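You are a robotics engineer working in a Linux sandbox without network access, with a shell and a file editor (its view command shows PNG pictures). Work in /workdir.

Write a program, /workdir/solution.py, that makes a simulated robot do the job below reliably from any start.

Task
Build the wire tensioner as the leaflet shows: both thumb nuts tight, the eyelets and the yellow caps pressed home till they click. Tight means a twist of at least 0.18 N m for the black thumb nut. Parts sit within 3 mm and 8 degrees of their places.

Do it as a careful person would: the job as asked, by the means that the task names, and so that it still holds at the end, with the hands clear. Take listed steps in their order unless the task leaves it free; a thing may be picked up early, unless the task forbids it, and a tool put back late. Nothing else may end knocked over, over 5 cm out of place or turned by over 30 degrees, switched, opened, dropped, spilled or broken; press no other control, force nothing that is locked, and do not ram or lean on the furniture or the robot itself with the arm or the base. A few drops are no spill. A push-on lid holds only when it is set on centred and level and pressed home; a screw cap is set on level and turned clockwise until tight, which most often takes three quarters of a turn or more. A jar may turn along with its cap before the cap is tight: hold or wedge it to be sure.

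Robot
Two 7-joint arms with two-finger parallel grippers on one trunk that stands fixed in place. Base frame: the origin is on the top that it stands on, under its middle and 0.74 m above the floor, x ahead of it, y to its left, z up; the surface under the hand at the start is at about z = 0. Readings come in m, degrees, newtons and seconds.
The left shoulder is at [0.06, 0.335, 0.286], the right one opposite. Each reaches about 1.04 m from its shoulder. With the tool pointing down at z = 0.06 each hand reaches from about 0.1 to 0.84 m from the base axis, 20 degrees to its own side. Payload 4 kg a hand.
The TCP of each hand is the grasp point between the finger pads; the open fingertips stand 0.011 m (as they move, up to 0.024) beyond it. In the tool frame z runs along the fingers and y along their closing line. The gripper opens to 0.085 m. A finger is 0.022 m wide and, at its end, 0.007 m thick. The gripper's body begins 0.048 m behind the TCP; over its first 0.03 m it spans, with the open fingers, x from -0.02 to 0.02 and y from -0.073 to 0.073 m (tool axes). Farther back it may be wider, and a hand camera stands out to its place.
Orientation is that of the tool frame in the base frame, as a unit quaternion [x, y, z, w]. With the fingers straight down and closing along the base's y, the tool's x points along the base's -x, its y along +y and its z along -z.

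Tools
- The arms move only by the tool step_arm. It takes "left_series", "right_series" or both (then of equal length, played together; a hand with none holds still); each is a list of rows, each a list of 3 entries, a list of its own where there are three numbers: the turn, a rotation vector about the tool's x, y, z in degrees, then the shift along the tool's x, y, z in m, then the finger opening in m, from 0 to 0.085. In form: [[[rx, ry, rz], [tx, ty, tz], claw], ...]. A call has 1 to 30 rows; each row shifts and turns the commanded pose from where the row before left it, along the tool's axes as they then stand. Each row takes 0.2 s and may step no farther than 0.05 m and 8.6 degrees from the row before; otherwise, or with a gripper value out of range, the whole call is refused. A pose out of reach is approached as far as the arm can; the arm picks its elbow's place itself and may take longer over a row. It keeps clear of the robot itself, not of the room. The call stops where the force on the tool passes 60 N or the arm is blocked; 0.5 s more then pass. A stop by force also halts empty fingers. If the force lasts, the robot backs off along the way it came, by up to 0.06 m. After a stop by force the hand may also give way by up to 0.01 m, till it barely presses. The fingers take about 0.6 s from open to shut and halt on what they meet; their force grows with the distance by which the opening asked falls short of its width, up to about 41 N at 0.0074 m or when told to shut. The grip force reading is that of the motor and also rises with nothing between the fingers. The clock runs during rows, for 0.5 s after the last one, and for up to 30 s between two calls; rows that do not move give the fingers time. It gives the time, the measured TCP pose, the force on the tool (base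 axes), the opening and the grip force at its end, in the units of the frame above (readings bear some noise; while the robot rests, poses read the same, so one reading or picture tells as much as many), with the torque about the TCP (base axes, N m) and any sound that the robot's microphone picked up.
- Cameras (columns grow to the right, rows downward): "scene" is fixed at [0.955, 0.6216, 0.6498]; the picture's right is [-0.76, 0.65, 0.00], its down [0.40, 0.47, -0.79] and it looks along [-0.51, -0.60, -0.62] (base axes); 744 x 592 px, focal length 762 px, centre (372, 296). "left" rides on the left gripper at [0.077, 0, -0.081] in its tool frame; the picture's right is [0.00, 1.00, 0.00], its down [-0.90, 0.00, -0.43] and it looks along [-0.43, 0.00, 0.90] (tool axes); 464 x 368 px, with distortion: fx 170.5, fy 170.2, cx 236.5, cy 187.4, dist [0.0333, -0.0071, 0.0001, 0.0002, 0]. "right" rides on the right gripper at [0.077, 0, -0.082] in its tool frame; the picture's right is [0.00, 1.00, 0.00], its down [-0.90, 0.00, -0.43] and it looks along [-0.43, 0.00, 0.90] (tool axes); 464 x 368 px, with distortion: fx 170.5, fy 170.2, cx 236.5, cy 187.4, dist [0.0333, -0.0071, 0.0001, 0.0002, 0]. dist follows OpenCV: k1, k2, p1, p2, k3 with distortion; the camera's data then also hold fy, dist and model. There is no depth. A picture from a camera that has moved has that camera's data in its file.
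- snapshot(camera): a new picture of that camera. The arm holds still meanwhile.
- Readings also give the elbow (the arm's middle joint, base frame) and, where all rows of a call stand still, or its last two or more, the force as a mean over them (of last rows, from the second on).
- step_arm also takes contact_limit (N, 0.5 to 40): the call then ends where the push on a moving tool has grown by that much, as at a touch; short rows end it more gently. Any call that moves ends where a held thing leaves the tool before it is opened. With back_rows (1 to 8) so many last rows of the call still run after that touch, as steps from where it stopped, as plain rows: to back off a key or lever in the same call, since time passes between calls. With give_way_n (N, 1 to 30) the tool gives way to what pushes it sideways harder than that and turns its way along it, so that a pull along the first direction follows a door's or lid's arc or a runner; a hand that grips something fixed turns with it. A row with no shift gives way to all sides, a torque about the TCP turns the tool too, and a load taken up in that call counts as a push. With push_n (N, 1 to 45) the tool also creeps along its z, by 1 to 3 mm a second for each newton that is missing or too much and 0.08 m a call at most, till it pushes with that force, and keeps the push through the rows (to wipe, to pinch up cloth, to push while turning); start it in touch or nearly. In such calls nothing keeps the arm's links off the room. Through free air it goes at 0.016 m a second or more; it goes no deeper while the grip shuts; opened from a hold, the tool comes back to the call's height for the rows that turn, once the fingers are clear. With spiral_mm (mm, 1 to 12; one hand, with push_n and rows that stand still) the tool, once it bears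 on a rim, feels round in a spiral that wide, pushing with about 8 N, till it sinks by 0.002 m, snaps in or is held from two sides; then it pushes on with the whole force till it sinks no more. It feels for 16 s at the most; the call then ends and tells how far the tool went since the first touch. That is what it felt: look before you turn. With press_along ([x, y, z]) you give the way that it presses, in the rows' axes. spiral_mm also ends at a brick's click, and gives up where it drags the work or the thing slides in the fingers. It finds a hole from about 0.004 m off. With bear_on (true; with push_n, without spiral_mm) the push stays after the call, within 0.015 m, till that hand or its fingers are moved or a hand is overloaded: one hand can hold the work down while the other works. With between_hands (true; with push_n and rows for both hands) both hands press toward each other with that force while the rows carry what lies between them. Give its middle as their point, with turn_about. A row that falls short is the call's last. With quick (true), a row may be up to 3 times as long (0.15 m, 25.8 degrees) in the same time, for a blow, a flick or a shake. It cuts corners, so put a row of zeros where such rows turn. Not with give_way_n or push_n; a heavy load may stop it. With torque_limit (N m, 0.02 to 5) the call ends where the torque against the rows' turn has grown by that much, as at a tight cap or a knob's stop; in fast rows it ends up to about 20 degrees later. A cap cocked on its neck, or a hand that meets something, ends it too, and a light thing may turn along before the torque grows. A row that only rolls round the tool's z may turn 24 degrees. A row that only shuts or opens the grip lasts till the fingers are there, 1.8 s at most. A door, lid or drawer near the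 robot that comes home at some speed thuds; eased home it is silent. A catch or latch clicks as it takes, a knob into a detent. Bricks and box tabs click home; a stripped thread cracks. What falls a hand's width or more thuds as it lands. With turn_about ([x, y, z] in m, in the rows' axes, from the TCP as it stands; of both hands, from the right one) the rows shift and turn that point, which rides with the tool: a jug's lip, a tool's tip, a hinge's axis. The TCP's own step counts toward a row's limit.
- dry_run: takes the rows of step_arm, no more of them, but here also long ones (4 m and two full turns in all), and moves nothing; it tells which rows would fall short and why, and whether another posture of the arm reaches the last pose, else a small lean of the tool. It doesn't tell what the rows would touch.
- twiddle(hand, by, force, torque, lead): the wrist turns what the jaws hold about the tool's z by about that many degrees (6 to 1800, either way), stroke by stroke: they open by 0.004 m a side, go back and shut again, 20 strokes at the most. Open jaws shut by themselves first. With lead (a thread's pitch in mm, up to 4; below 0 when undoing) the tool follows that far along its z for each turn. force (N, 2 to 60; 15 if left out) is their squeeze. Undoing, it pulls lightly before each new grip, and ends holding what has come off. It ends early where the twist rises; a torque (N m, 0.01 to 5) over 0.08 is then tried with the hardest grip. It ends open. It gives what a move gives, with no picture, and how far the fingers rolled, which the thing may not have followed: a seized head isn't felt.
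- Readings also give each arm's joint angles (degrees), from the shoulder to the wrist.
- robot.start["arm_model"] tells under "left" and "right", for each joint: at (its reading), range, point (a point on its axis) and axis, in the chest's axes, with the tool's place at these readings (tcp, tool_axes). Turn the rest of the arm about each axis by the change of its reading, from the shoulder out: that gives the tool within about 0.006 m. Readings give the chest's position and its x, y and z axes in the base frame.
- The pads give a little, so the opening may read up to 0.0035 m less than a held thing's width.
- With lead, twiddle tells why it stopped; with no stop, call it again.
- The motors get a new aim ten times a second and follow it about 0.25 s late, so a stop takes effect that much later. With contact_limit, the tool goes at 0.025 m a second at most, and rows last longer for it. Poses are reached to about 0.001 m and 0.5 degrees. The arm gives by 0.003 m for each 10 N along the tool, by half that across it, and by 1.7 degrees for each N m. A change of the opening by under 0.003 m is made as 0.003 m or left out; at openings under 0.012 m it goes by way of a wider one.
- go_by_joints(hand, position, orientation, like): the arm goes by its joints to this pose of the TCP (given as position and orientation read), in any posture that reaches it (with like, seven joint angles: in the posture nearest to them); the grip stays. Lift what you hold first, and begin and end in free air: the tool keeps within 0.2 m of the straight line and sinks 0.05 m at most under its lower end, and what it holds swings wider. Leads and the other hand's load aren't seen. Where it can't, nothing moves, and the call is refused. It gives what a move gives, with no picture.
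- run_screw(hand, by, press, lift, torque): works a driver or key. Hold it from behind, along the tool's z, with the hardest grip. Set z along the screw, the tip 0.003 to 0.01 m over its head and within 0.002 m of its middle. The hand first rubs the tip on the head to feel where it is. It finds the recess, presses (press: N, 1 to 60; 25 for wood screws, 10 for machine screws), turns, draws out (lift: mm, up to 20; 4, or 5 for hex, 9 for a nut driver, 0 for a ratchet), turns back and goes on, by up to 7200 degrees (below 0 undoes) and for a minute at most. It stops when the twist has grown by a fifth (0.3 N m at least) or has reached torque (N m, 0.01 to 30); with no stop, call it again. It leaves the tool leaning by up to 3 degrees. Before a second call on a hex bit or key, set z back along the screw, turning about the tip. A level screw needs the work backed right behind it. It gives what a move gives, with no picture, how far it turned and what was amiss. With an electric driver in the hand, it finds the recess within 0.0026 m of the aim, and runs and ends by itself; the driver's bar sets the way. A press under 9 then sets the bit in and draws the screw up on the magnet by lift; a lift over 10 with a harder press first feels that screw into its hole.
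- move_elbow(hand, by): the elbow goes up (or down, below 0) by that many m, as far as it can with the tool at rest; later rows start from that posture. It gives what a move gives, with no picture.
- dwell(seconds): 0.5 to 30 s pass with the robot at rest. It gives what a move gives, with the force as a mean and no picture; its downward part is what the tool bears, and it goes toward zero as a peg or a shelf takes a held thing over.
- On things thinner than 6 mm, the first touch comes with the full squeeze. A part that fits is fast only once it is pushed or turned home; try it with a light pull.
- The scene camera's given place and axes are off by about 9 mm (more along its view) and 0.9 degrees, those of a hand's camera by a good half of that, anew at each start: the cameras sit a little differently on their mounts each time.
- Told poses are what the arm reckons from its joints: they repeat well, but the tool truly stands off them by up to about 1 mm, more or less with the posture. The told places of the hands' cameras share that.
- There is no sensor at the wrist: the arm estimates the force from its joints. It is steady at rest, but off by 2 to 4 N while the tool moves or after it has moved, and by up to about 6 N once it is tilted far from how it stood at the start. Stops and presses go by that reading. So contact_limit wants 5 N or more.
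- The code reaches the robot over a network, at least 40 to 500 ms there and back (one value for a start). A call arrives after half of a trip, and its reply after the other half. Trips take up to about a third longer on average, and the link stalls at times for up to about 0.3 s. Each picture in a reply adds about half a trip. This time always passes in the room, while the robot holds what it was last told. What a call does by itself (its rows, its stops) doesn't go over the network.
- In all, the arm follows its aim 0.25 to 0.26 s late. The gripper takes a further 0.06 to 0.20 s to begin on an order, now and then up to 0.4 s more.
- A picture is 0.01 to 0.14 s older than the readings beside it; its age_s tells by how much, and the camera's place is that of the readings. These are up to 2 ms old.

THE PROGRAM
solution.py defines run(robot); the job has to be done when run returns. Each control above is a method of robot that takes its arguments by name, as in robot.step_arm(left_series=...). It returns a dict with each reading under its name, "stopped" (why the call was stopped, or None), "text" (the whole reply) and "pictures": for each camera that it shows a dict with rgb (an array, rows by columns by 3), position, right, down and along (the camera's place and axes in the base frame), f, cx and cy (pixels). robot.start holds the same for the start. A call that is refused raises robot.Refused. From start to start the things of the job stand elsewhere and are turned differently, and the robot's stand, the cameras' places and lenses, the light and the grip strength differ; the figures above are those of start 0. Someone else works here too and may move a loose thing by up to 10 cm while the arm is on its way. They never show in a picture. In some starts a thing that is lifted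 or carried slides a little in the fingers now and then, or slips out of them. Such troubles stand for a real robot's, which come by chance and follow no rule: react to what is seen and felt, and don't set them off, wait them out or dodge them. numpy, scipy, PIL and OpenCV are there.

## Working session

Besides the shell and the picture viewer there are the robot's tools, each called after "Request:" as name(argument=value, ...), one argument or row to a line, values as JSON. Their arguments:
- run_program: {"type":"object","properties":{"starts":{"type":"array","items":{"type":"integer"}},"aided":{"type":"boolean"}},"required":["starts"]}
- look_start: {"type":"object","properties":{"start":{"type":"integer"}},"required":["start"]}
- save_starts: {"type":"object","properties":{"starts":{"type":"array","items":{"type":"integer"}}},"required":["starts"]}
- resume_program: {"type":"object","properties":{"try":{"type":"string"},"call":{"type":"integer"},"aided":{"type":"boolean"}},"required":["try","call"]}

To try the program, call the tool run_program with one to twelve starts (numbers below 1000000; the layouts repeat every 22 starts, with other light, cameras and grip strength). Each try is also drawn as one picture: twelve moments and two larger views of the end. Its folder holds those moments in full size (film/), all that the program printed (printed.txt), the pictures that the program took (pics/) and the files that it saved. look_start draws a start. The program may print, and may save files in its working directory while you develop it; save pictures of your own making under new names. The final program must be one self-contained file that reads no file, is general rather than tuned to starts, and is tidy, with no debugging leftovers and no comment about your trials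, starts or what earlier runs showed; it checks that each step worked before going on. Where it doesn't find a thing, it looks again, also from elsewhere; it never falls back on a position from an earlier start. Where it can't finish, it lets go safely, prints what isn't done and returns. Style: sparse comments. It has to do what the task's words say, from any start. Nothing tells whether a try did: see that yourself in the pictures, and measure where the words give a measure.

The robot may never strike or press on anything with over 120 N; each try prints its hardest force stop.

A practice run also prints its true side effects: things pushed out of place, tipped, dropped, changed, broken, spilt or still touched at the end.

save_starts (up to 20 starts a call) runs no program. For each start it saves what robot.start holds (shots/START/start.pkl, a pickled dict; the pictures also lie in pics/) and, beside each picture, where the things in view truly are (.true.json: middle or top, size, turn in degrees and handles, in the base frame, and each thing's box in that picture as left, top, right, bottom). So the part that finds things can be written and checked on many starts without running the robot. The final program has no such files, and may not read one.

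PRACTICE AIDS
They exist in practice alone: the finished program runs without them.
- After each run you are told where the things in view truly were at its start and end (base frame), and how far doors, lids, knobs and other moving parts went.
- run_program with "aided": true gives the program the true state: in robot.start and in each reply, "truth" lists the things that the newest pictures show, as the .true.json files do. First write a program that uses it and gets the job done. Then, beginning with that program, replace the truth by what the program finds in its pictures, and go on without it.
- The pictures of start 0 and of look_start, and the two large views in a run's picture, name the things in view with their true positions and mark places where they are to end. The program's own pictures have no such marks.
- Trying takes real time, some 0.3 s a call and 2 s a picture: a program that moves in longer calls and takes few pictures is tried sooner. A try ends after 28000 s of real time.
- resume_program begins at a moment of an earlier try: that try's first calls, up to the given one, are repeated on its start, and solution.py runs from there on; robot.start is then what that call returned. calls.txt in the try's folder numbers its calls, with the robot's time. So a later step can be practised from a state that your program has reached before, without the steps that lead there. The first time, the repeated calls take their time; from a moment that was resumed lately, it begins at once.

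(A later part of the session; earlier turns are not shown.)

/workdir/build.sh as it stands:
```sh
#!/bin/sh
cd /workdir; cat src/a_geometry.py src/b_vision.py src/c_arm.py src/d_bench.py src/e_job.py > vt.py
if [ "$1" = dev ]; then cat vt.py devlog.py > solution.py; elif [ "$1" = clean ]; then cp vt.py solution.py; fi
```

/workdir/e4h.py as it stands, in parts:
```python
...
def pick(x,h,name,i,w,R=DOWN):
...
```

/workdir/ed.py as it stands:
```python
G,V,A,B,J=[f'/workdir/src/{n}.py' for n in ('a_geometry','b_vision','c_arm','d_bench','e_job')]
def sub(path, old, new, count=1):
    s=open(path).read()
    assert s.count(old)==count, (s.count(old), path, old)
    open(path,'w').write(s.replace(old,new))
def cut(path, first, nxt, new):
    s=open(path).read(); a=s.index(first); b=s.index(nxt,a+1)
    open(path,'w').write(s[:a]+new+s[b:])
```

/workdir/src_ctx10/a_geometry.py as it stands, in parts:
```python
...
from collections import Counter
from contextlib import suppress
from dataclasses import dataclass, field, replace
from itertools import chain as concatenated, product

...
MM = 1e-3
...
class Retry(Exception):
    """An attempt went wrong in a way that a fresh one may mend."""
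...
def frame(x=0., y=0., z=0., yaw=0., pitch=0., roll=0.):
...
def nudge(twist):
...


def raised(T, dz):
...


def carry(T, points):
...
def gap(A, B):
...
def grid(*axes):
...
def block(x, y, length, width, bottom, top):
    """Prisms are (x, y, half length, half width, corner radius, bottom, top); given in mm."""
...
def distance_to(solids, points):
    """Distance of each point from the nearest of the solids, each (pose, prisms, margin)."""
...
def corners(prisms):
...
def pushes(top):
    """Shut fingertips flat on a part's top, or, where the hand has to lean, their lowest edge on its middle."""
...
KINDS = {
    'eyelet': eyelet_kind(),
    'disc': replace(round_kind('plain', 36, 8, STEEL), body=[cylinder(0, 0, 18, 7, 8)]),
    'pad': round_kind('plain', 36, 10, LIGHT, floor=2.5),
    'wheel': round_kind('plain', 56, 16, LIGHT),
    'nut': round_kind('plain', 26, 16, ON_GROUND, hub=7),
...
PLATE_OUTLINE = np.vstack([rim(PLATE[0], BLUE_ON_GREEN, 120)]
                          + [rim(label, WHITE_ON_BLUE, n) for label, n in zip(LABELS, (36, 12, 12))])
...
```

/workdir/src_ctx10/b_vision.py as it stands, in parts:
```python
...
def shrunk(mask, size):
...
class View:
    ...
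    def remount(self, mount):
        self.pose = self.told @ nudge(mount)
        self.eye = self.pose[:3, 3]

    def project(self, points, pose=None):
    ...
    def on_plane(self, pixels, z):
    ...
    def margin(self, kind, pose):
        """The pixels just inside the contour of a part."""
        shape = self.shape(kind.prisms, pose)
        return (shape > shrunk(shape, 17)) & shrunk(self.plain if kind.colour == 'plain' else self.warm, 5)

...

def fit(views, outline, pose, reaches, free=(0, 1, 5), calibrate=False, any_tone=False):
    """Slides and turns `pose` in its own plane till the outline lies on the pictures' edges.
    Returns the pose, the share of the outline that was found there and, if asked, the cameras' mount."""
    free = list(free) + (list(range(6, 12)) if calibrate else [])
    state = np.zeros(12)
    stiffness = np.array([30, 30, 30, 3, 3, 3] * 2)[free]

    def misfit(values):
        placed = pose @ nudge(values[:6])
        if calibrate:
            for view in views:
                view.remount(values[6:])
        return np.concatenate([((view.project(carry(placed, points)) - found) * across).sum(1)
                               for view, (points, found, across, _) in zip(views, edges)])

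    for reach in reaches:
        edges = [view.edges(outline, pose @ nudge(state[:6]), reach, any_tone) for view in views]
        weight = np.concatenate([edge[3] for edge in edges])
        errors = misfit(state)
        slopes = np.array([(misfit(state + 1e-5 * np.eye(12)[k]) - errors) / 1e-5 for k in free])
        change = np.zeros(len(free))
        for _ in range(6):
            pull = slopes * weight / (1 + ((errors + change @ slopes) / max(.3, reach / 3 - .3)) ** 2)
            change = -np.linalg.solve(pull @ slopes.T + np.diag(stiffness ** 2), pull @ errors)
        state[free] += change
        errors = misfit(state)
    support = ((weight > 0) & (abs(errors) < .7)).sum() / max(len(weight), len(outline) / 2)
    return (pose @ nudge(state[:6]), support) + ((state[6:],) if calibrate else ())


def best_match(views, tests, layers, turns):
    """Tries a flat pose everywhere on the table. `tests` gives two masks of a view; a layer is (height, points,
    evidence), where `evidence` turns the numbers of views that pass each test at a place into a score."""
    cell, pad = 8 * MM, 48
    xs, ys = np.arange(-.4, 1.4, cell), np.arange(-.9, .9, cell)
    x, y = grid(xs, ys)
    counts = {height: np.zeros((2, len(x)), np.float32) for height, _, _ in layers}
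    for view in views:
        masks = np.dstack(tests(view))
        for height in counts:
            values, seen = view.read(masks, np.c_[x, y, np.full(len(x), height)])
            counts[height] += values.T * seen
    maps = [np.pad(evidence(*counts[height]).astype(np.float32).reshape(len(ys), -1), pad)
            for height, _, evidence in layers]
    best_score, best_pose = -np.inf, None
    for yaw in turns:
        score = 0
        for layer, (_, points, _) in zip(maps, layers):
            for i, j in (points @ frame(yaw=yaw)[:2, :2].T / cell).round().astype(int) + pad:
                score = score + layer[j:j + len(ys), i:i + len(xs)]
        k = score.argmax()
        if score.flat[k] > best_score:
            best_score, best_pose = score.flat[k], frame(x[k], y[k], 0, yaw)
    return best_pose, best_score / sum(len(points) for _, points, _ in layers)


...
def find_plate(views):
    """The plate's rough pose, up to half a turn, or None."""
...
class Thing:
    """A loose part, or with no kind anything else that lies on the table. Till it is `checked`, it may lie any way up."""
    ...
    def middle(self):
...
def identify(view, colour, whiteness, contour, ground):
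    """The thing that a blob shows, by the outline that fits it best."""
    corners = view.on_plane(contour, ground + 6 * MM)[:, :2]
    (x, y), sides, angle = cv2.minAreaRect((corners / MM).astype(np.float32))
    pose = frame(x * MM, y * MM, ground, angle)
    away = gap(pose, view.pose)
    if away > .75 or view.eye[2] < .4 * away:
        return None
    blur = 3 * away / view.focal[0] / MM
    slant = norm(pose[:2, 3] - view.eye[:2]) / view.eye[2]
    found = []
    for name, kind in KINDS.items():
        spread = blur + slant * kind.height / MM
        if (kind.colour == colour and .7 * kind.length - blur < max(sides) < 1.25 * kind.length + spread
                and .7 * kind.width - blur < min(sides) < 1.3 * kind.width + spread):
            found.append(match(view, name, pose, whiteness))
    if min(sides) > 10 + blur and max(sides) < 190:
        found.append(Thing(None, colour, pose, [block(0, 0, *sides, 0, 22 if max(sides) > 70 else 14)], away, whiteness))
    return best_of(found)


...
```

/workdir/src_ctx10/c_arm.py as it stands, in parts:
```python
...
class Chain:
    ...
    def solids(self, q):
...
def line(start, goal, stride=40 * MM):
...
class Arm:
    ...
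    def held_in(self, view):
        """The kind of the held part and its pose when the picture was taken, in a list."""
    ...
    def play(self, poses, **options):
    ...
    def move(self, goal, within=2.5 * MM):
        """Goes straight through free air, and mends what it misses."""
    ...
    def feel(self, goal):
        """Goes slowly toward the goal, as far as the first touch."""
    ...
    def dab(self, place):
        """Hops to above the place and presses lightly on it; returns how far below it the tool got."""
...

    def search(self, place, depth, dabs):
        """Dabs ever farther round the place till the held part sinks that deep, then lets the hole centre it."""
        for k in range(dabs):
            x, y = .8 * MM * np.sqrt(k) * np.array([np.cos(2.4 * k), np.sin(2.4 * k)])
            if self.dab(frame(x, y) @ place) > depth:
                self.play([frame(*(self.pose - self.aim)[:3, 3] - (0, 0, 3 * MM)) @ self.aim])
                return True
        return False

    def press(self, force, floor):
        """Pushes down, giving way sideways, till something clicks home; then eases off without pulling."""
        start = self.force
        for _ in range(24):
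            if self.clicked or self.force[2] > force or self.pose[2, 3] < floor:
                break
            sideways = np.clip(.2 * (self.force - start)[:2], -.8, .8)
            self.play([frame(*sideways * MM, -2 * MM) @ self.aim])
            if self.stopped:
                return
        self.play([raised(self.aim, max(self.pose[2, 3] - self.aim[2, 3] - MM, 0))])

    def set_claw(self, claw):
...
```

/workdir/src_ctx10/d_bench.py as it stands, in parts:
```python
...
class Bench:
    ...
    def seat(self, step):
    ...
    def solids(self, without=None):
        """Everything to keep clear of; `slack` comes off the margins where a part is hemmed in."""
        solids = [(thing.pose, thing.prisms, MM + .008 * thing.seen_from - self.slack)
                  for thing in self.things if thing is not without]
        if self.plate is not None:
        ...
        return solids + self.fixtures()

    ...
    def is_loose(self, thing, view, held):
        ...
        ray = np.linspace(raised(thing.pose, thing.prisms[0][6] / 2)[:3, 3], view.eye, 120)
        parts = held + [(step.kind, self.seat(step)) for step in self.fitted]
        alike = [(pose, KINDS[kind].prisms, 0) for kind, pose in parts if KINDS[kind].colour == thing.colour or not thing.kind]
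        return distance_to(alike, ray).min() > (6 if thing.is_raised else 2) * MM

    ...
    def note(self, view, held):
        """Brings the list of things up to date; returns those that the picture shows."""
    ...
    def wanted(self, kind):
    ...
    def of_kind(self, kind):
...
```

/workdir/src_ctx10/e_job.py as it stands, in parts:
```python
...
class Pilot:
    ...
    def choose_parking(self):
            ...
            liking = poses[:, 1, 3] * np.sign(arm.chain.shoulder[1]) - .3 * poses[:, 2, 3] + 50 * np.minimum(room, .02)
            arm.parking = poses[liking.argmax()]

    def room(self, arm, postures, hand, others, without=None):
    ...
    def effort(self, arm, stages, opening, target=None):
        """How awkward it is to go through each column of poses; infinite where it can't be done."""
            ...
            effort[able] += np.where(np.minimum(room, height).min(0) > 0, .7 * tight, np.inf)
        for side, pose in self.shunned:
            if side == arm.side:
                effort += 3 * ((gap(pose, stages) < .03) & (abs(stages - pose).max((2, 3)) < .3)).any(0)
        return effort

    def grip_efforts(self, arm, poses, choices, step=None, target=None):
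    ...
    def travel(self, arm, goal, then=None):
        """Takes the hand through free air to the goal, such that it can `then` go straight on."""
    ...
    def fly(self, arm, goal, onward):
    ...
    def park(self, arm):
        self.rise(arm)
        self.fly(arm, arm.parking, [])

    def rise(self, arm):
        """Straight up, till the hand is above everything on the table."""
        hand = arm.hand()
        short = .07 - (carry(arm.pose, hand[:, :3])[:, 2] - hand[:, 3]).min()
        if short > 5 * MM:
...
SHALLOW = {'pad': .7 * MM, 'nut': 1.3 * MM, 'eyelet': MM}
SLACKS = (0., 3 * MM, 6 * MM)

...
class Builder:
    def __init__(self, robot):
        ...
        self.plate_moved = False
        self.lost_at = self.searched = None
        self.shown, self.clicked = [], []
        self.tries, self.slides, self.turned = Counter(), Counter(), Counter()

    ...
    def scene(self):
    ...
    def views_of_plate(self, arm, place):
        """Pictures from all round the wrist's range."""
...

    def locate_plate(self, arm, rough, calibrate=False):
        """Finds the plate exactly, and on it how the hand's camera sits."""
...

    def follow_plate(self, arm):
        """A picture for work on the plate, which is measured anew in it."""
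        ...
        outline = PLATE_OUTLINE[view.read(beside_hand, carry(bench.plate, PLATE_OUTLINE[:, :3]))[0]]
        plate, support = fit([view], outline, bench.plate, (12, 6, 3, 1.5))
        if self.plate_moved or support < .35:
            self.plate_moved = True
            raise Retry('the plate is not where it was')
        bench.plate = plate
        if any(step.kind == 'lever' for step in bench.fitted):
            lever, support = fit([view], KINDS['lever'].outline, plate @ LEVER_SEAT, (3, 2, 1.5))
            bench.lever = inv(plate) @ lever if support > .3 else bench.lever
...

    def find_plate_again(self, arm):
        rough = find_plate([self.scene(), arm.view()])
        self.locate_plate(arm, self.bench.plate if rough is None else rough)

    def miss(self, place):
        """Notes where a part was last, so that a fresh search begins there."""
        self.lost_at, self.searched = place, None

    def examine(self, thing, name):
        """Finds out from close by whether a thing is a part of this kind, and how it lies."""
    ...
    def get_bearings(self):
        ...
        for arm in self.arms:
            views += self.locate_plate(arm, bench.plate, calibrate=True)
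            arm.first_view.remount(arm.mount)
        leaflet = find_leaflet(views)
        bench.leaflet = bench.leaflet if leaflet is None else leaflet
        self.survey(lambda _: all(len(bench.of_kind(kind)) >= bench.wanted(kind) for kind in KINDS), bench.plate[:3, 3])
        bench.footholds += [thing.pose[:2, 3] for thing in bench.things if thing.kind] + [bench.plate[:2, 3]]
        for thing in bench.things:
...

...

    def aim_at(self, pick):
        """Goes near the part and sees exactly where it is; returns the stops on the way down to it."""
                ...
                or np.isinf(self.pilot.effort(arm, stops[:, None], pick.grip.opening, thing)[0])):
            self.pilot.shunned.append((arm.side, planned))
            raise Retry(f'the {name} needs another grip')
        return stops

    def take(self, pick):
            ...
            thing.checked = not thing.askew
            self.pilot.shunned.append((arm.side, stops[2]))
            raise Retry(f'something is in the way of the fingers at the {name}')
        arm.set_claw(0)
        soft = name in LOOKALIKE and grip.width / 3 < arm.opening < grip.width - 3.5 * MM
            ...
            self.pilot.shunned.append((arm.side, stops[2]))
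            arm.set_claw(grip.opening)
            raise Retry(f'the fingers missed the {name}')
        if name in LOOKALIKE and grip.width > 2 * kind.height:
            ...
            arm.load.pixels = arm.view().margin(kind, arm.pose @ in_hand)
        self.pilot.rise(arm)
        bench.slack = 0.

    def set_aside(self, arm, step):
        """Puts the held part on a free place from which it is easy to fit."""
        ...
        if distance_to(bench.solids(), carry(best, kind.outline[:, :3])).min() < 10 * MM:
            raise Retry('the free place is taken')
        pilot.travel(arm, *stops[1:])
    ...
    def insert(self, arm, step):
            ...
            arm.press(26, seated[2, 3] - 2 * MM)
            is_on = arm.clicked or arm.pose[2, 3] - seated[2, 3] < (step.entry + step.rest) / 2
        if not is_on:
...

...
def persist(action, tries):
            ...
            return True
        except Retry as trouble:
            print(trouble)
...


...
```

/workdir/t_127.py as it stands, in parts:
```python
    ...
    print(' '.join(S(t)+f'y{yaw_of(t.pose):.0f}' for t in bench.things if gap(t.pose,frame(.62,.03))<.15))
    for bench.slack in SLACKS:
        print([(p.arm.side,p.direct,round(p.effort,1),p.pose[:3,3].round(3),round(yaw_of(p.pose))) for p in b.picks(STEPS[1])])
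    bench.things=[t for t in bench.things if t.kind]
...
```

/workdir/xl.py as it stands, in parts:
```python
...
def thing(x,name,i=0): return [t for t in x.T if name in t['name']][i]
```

```bash
cd /workdir; python - <<'E'
from ed import *
sub(G,"from contextlib import suppress\n","from contextlib import suppress\nfrom copy import copy\n")
sub(V,"""        self.pose = self.told @ nudge(mount)
        self.eye""","""        self.mount, self.pose = mount, self.told @ nudge(mount)
        self.eye""")
sub(V,"return (shape > shrunk(shape, 17))","return (shrunk(shape, 5) > shrunk(shape, 17))")
cut(V,"def fit(views","def best_match",'''def fit(views, outline, pose, reaches, free=(0, 1, 5), play=0., any_tone=False):
    """Slides and turns `pose` in its own plane till the outline lies on the pictures' edges; with `play`, up to 1, the
    camera gives on its mount. Returns the pose, the share of the outline that was found there, and that mount."""
    free = list(free) + (list(range(6, 12)) if play else [])
    views, mount, state = [copy(view) for view in views], views[0].mount, np.zeros(12)
    stiffness = np.repeat([30, 3, 150 / (play or 1), 80 / (play or 1)], 3)[free] ** 2

    def misfit(values):
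        placed = pose @ nudge(values[:6])
        if play:
            for view in views:
                view.remount(mount + values[6:])
        return np.concatenate([((view.project(carry(placed, points)) - found) * across).sum(1)
                               for view, (points, found, across, _) in zip(views, edges)])

    for reach in reaches:
        edges = [view.edges(outline, pose @ nudge(state[:6]), reach, any_tone) for view in views]
        weight = np.concatenate([edge[3] for edge in edges])
        errors = misfit(state)
        slopes = np.array([(misfit(state + 1e-5 * np.eye(12)[k]) - errors) / 1e-5 for k in free])
        change = np.zeros(len(free))
        for _ in range(6):
            pull = slopes * weight / (1 + ((errors + change @ slopes) / max(.3, reach / 3 - .3)) ** 2)
            change = -np.linalg.solve(pull @ slopes.T + np.diag(stiffness), pull @ errors + stiffness * state[free])
        state[free] += change
        errors = misfit(state)
    support = ((weight > 0) & (abs(errors) < .7)).sum() / max(len(weight), len(outline) / 2)
    return (pose @ nudge(state[:6]), support) + ((views[0].mount,) if play else ())


''')
sub(V,"""    slant = norm(pose[:2, 3] - view.eye[:2]) / view.eye[2]
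    found = []""","""    slant = abs((view.eye - pose[:3, 3]) @ pose[:3, :2]) / view.eye[2]
    found = []""")
sub(V,"spread = blur + slant * kind.height / MM","spread = blur + norm(slant) * kind.height / MM")
sub(V,"""        found.append(Thing(None, colour, pose, [block(0, 0, *sides, 0, 22 if max(sides) > 70 else 14)], away, whiteness))""",
"""        box = block(0, 0, *np.maximum(sides - 12 * slant, 10), 0, 22 if max(sides) > 70 else 14)
        found.append(Thing(None, colour, pose, [box], away, whiteness))""")
sub(V,"""    corners = view.on_plane(contour, ground + 6 * MM)[:, :2]
    (x, y), sides, angle = cv2.minAreaRect((corners / MM).astype(np.float32))""","""    (x, y), sides, angle = cv2.minAreaRect(np.float32(view.on_plane(contour, ground + 6 * MM)[:, :2] / MM))""")

cut(A,"    def search(self, place","    def press",'''    def search(self, place, depth, dabs):
        """Dabs ever farther round the place till the held part sinks that much deeper than before,
        then lets the hole centre it."""
        sunk = [0.]
        for k in range(dabs):
            x, y = .8 * MM * np.sqrt(k) * np.array([np.cos(2.4 * k), np.sin(2.4 * k)])
            sunk.append(self.dab(frame(x, y) @ place))
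            if sunk[-1] > depth + max(min(sunk[-5:-1]), 0):
                self.play([frame(*(self.pose - self.aim)[:3, 3] - (0, 0, 3 * MM)) @ self.aim])
                return True
        return False

''')

sub(B,"""        solids = [(thing.pose, thing.prisms, MM + .008 * thing.seen_from - self.slack)
                  for thing""","""        solids = [(thing.pose, thing.prisms, MM + .008 * thing.seen_from - self.slack * (1 if thing.kind else 2))
                  for thing""")
sub(B,"""        parts = held + [(step.kind, self.seat(step)) for step in self.fitted]
        alike = [(pose, KINDS[kind].prisms, 0) for kind, pose in parts if KINDS[kind].colour == thing.colour or not thing.kind]
""","""        parts = ([(KINDS[name], pose, .2 * KINDS[name].length * MM) for name, pose in held]
                 + [(KINDS[step.kind], self.seat(step), 0) for step in self.fitted])
        alike = [(pose, kind.prisms, margin) for kind, pose, margin in parts if kind.colour == thing.colour or not thing.kind]
""")

sub(J,"""            arm.parking = poses[liking.argmax()]
""","""            arm.parking = poses[np.argmax(liking - self.wariness(arm, poses[None]))]

    def wariness(self, arm, stages):
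        \"\"\"Grows with each mishap that the arm has had near a column of poses.\"\"\"
        return sum(3 * ((gap(pose, stages) < .03) & (abs(stages - pose).max((2, 3)) < .3)).any(0)
                   for side, pose in self.shunned if side == arm.side)
""")
sub(J,"""        for side, pose in self.shunned:
            if side == arm.side:
                effort += 3 * ((gap(pose, stages) < .03) & (abs(stages - pose).max((2, 3)) < .3)).any(0)
        return effort
""","""        return effort + self.wariness(arm, stages)
""")
sub(J,"""        self.rise(arm)
        self.fly(arm, arm.parking, [])
""","""        self.rise(arm)
        try:
            self.fly(arm, arm.parking, [])
        except Retry:
            self.choose_parking()
            raise
""")
sub(J,"SLACKS = (0., 3 * MM, 6 * MM)","SLACKS = (0., 2 * MM, 4 * MM, 6 * MM)")
sub(J,"""        self.lost_at = self.searched = None
""","""        self.lost_at = self.searched = None
        self.balks = 0
""")
cut(J,"    def locate_plate","    def follow_plate",'''    def locate_plate(self, arm, play):
        """Finds the plate exactly, and on it how the hand's camera sits."""
        views = self.views_of_plate(arm, self.bench.plate)
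        rough = find_plate(views) if views else None
        if rough is None:
            raise Retry('the plate is not to be seen')
        tries = [fit(views, PLATE_OUTLINE, rough @ frame(yaw=yaw), (12, 8, 5, 3, 2, 1.5, 1.5), play=play) for yaw in (0, 180)]
        plate, support, mount = max(tries, key=lambda result: result[1])
        if support < .4:
            raise Retry('the plate is not to be made out')
        self.bench.plate, self.plate_moved, arm.mount = plate, False, mount
        for view in views:
            view.remount(mount)
            self.bench.note(view, arm.held_in(view))
        return views

''')
sub(J,"""        plate, support = fit([view], outline, bench.plate, (12, 6, 3, 1.5))
""","""        rough = fit([view], outline, bench.plate, (12, 6, 3))[0]
        plate, support, mount = fit([view], outline, rough, (2, 1.5), play=.25)
""")
sub(J,"""        bench.plate = plate
        if any(""","""        bench.plate = plate
        view.remount(mount)
        if any(""")
cut(J,"    def find_plate_again","    def miss",'''    def find_plate_again(self, arm):
        try:
            self.locate_plate(arm, play=.25)
        except Retry:
            rough = find_plate([self.scene()])
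            self.bench.plate = self.bench.plate if rough is None else rough
            raise

''')
sub(J,"self.locate_plate(arm, bench.plate, calibrate=True)","self.locate_plate(arm, play=1.)")
sub(J,"""        bench.leaflet = bench.leaflet if leaflet is None else leaflet
""","""        bench.leaflet = bench.leaflet if leaflet is None else leaflet
        self.pilot.choose_parking()
""")
cut(J,"        for bench.slack in SLACKS:\n            picks","    def aim_at",'''        must_drag = self.balks % 3 == 2
        for bench.slack in SLACKS[:1] if must_drag else SLACKS:
            picks = list(self.picks(step))
            if picks:
                return min(picks, key=lambda pick: pick.effort)
        parts = bench.of_kind(step.kind)
        self.balks += 1
        if parts and must_drag:
            self.drag(parts[0])
        else:
            bench.things = [thing for thing in bench.things if thing not in parts and (
                thing.kind and bench.wanted(thing.kind) or parts and min(gap(thing.pose, part.pose) for part in parts) > .12)]
            self.plate_moved = True
        raise Retry(f'found no {step.kind} that can be taken and fitted')

    def drag(self, thing):
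        """Slides a part that is hemmed in toward the open, under the shut fingertips."""
        bench, pilot = self.bench, self.pilot
        bench.things.remove(thing)
        self.miss(thing.pose)
        top = np.r_[thing.middle[:2], carry(thing.pose, corners(KINDS[thing.kind].body))[:, 2].max()]
        ways = 25 * MM * frame(yaw=np.arange(0, 360, 15))[:, :3, 0]
        lanes = top - (0, 0, 3 * MM) + np.linspace(.4, 1.6, 4)[:, None, None] * ways
        way = ways[distance_to(bench.solids(), lanes).sum(0).argmax()]
        heading, share = grid(np.arange(0, 360, 15), [0, .1, .2])
        touch = np.concatenate([frame(*(top + share[:, None] * way).T, heading) @ push.pose for push in pushes(0)])
        stages = np.stack([raised(touch, 25 * MM), touch, frame(*way) @ touch])
        dislike = np.concatenate([push.penalty + 3 * share for push in pushes(0)])
        efforts = np.array([pilot.effort(arm, stages, 0.) + dislike for arm in self.arms])
        if np.isinf(efforts.min()):
            raise Retry(f'the {thing.kind} is out of reach')
        i, j = np.unravel_index(efforts.argmin(), efforts.shape)
        arm = self.arms[i]
        arm.claw = 0
        pilot.travel(arm, *stages[:2, j])
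        for _ in range(2):
            arm.feel(raised(touch[j], -8 * MM))
        pressing = raised(arm.aim, -2 * MM)
        arm.play([pressing] + line(pressing, frame(*way) @ pressing, 4 * MM))
        arm.move(raised(arm.pose, .06))
        bench.things.append(replace(thing, pose=frame(*way) @ thing.pose, checked=False, askew=False, doubt=0))

''')
sub(J,"""            self.pilot.shunned.append((arm.side, planned))
            raise Retry(f'the {name} needs another grip')""","""            self.balk(arm, planned, f'the {name} needs another grip')""")
sub(J,"""            self.pilot.shunned.append((arm.side, stops[2]))
            raise Retry(f'something is in the way of the fingers at the {name}')""","""            self.balk(arm, stops[2], f'something is in the way of the fingers at the {name}')""")
sub(J,"""            self.pilot.shunned.append((arm.side, stops[2]))
            arm.set_claw(grip.opening)
            raise Retry(f'the fingers missed the {name}')""","""            arm.set_claw(grip.opening)
            self.balk(arm, stops[2], f'the fingers missed the {name}')""")
sub(J,"""    def aim_at(self, pick):""","""    def balk(self, arm, pose, reason):
        self.pilot.shunned.append((arm.side, pose))
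        self.balks += 1
        raise Retry(reason)

    def aim_at(self, pick):""")
sub(J,"""        self.pilot.rise(arm)
        bench.slack = 0.

    def set_aside""","""        self.pilot.rise(arm)
        bench.slack = self.balks = 0

    def set_aside""")
sub(J,"""            raise Retry('the free place is taken')""","""            self.balk(arm, stops[2], 'the free place is taken')""")
sub(J,"arm.pose[2, 3] - seated[2, 3] < (step.entry + step.rest) / 2","arm.pose[2, 3] - seated[2, 3] < step.rest + 1.5 * MM")
sub(J,"except Retry as trouble:","except (Retry, ValueError, cv2.error) as trouble:")
E
./build.sh; python t_127.py; grep -n "calibrate" src/*.py devlog.py
```

```text
disc(546,23,0 s1.00 w0.52 d0.26)y0 eyelet(622,32,0 s0.96 w0.82 d0.26)y-13 ?plain(645,74,0 s0.00 w0.92 59x127 d0.28)y90
[]
[]
[]
[('left', False, np.float64(4.6), array([0.622, 0.032, 0.024]), -103), ('right', False, np.float64(4.6), array([0.622, 0.032, 0.024]), 77)]
[('left', False, np.float64(3.7), array([0.618, 0.033, 0.025]), -13), ('right', False, np.float64(3.8), array([0.618, 0.033, 0.025]), -13), ('right', True, np.float64(2.6), array([0.605, 0.036, 0.024]), -13)]
disc(545,24,0 s1.00 w0.52 d0.21)y-0 eyelet(622,32,0 s0.72 w0.82 d0.19)y-15 ?plain(644,79,0 s0.00 w0.92 125x51 d0.27)y1
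[]
[('left', False, np.float64(4.8), array([0.621, 0.03 , 0.026]), -105), ('right', False, np.float64(4.9), array([0.622, 0.032, 0.024]), 75)]
[('left', False, np.float64(4.5), array([0.621, 0.03 , 0.026]), -105), ('right', False, np.float64(4.5), array([0.622, 0.032, 0.024]), 75)]
[('left', False, np.float64(4.4), array([0.622, 0.032, 0.024]), -105), ('right', False, np.float64(4.3), array([0.622, 0.032, 0.024]), 75)]
[('left', False, np.float64(3.7), array([0.618, 0.033, 0.025]), -15), ('right', False, np.float64(3.8), array([0.618, 0.033, 0.025]), -15), ('right', True, np.float64(2.6), array([0.605, 0.037, 0.024]), -15)]
disc(545,24,0 s1.00 w0.52 d0.21)y-0 eyelet(622,32,0 s0.76 w0.82 d0.19)y-15 ?plain(644,79,0 s0.00 w0.92 125x51 d0.27)y1
[]
[('left', False, np.float64(4.8), array([0.621, 0.029, 0.026]), -105), ('right', False, np.float64(4.8), array([0.622, 0.032, 0.024]), 75)]
[('left', False, np.float64(4.5), array([0.622, 0.032, 0.024]), -105), ('right', False, np.float64(4.5), array([0.622, 0.032, 0.024]), 75)]
[('left', False, np.float64(4.4), array([0.622, 0.032, 0.024]), -105), ('right', False, np.float64(4.3), array([0.622, 0.032, 0.024]), 75)]
[('left', False, np.float64(3.7), array([0.618, 0.033, 0.025]), -15), ('right', False, np.float64(3.8), array([0.618, 0.033, 0.025]), -15), ('right', True, np.float64(2.6), array([0.605, 0.036, 0.024]), -15)]
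```

```bash
cd /workdir && ls && wc -l src/* && cat build.sh && cat fk.sh
```

```text
a.png
am.py
ba.py
bg
build.sh
cal11.pkl
cal_res0.pkl
cal_res1.pkl
cal_sets.pkl
caps.pkl
cs.py
det.pkl
det.txt
devlog.py
e.txt
e1.py
e2.py
e3.py
e4.py
e4h.py
e5.py
e6.py
e7.py
e8.py
e9.py
ed.py
exp1.py
exp2.py
exp3.py
eye.py
eyz.py
f0.txt
f1.txt
fake.py
fall.txt
fk.sh
l0.txt
l1.txt
l15.txt
l17.txt
l2.txt
l21.txt
l3.txt
ld.py
lie.py
lie_t.py
log.txt
m.png
mont.py
ns.py
p.py
p1.py
pics
put.py
rect.py
rp.py
runs
shim.py
shots
smp.py
smp_cache.pkl
solution.py
src
src_ctx10
src_ctx7
src_ctx8
src_ctx9
src_old
start0
summ.py
t1.py
t2.py
t_124.py
t_127.py
t_15.py
t_15b.py
t_15c.py
t_3.py
t_57.py
t_c1.py
t_c2.py
t_c3.py
t_c4.py
t_cal.py
t_cal2.py
t_cal3.py
t_d1.py
t_d2.py
t_dbg.py
t_det.py
t_e.py
t_ey.py
t_feas.py
t_fix.py
t_fp.py
t_fp2.py
t_fp3.py
t_g.py
t_h.py
t_l17.py
t_leaf.py
t_load.py
t_n.py
t_n2.py
t_over.py
t_pl.py
t_pl2.py
t_pr.py
t_r.py
t_rep.py
t_sight.py
t_slip.py
t_t.py
t_tone.py
t_un.py
t_v.py
t_w.py
t_way.py
t_way2.py
t_why.py
tr.py
v
vis0.py
vt.py
vw.py
x1.py
x2.py
x3.py
x4.py
x5.py
xl.py
  351 src/a_geometry.py
  418 src/b_vision.py
  294 src/c_arm.py
  133 src/d_bench.py
  775 src/e_job.py
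 1971 total
#!/bin/sh
cd /workdir; cat src/a_geometry.py src/b_vision.py src/c_arm.py src/d_bench.py src/e_job.py > vt.py
if [ "$1" = dev ]; then cat vt.py devlog.py > solution.py; elif [ "$1" = clean ]; then cp vt.py solution.py; fi
#!/bin/bash
# usage: fk.sh starts...
cd /workdir; a=(); b=(); i=0; for n in "$@"; do if ((i++%2)); then b+=($n); else a+=($n); fi; done
python fake.py "${a[@]}" > f0.txt 2>&1 & python fake.py "${b[@]}" > f1.txt 2>&1; wait
cat f0.txt f1.txt | grep -v "^==\|is built" | cut -c1-150 | sed "s,the \(.*\) slipped out of the fingers,SLIP \1,; s,needs another grip,regrip," | uniq -c | awk '{$1=($1>1?"x"$1:"")}1' | awk '{printf "%s;", $0; if ($1=="RESULT") print ""}'
```

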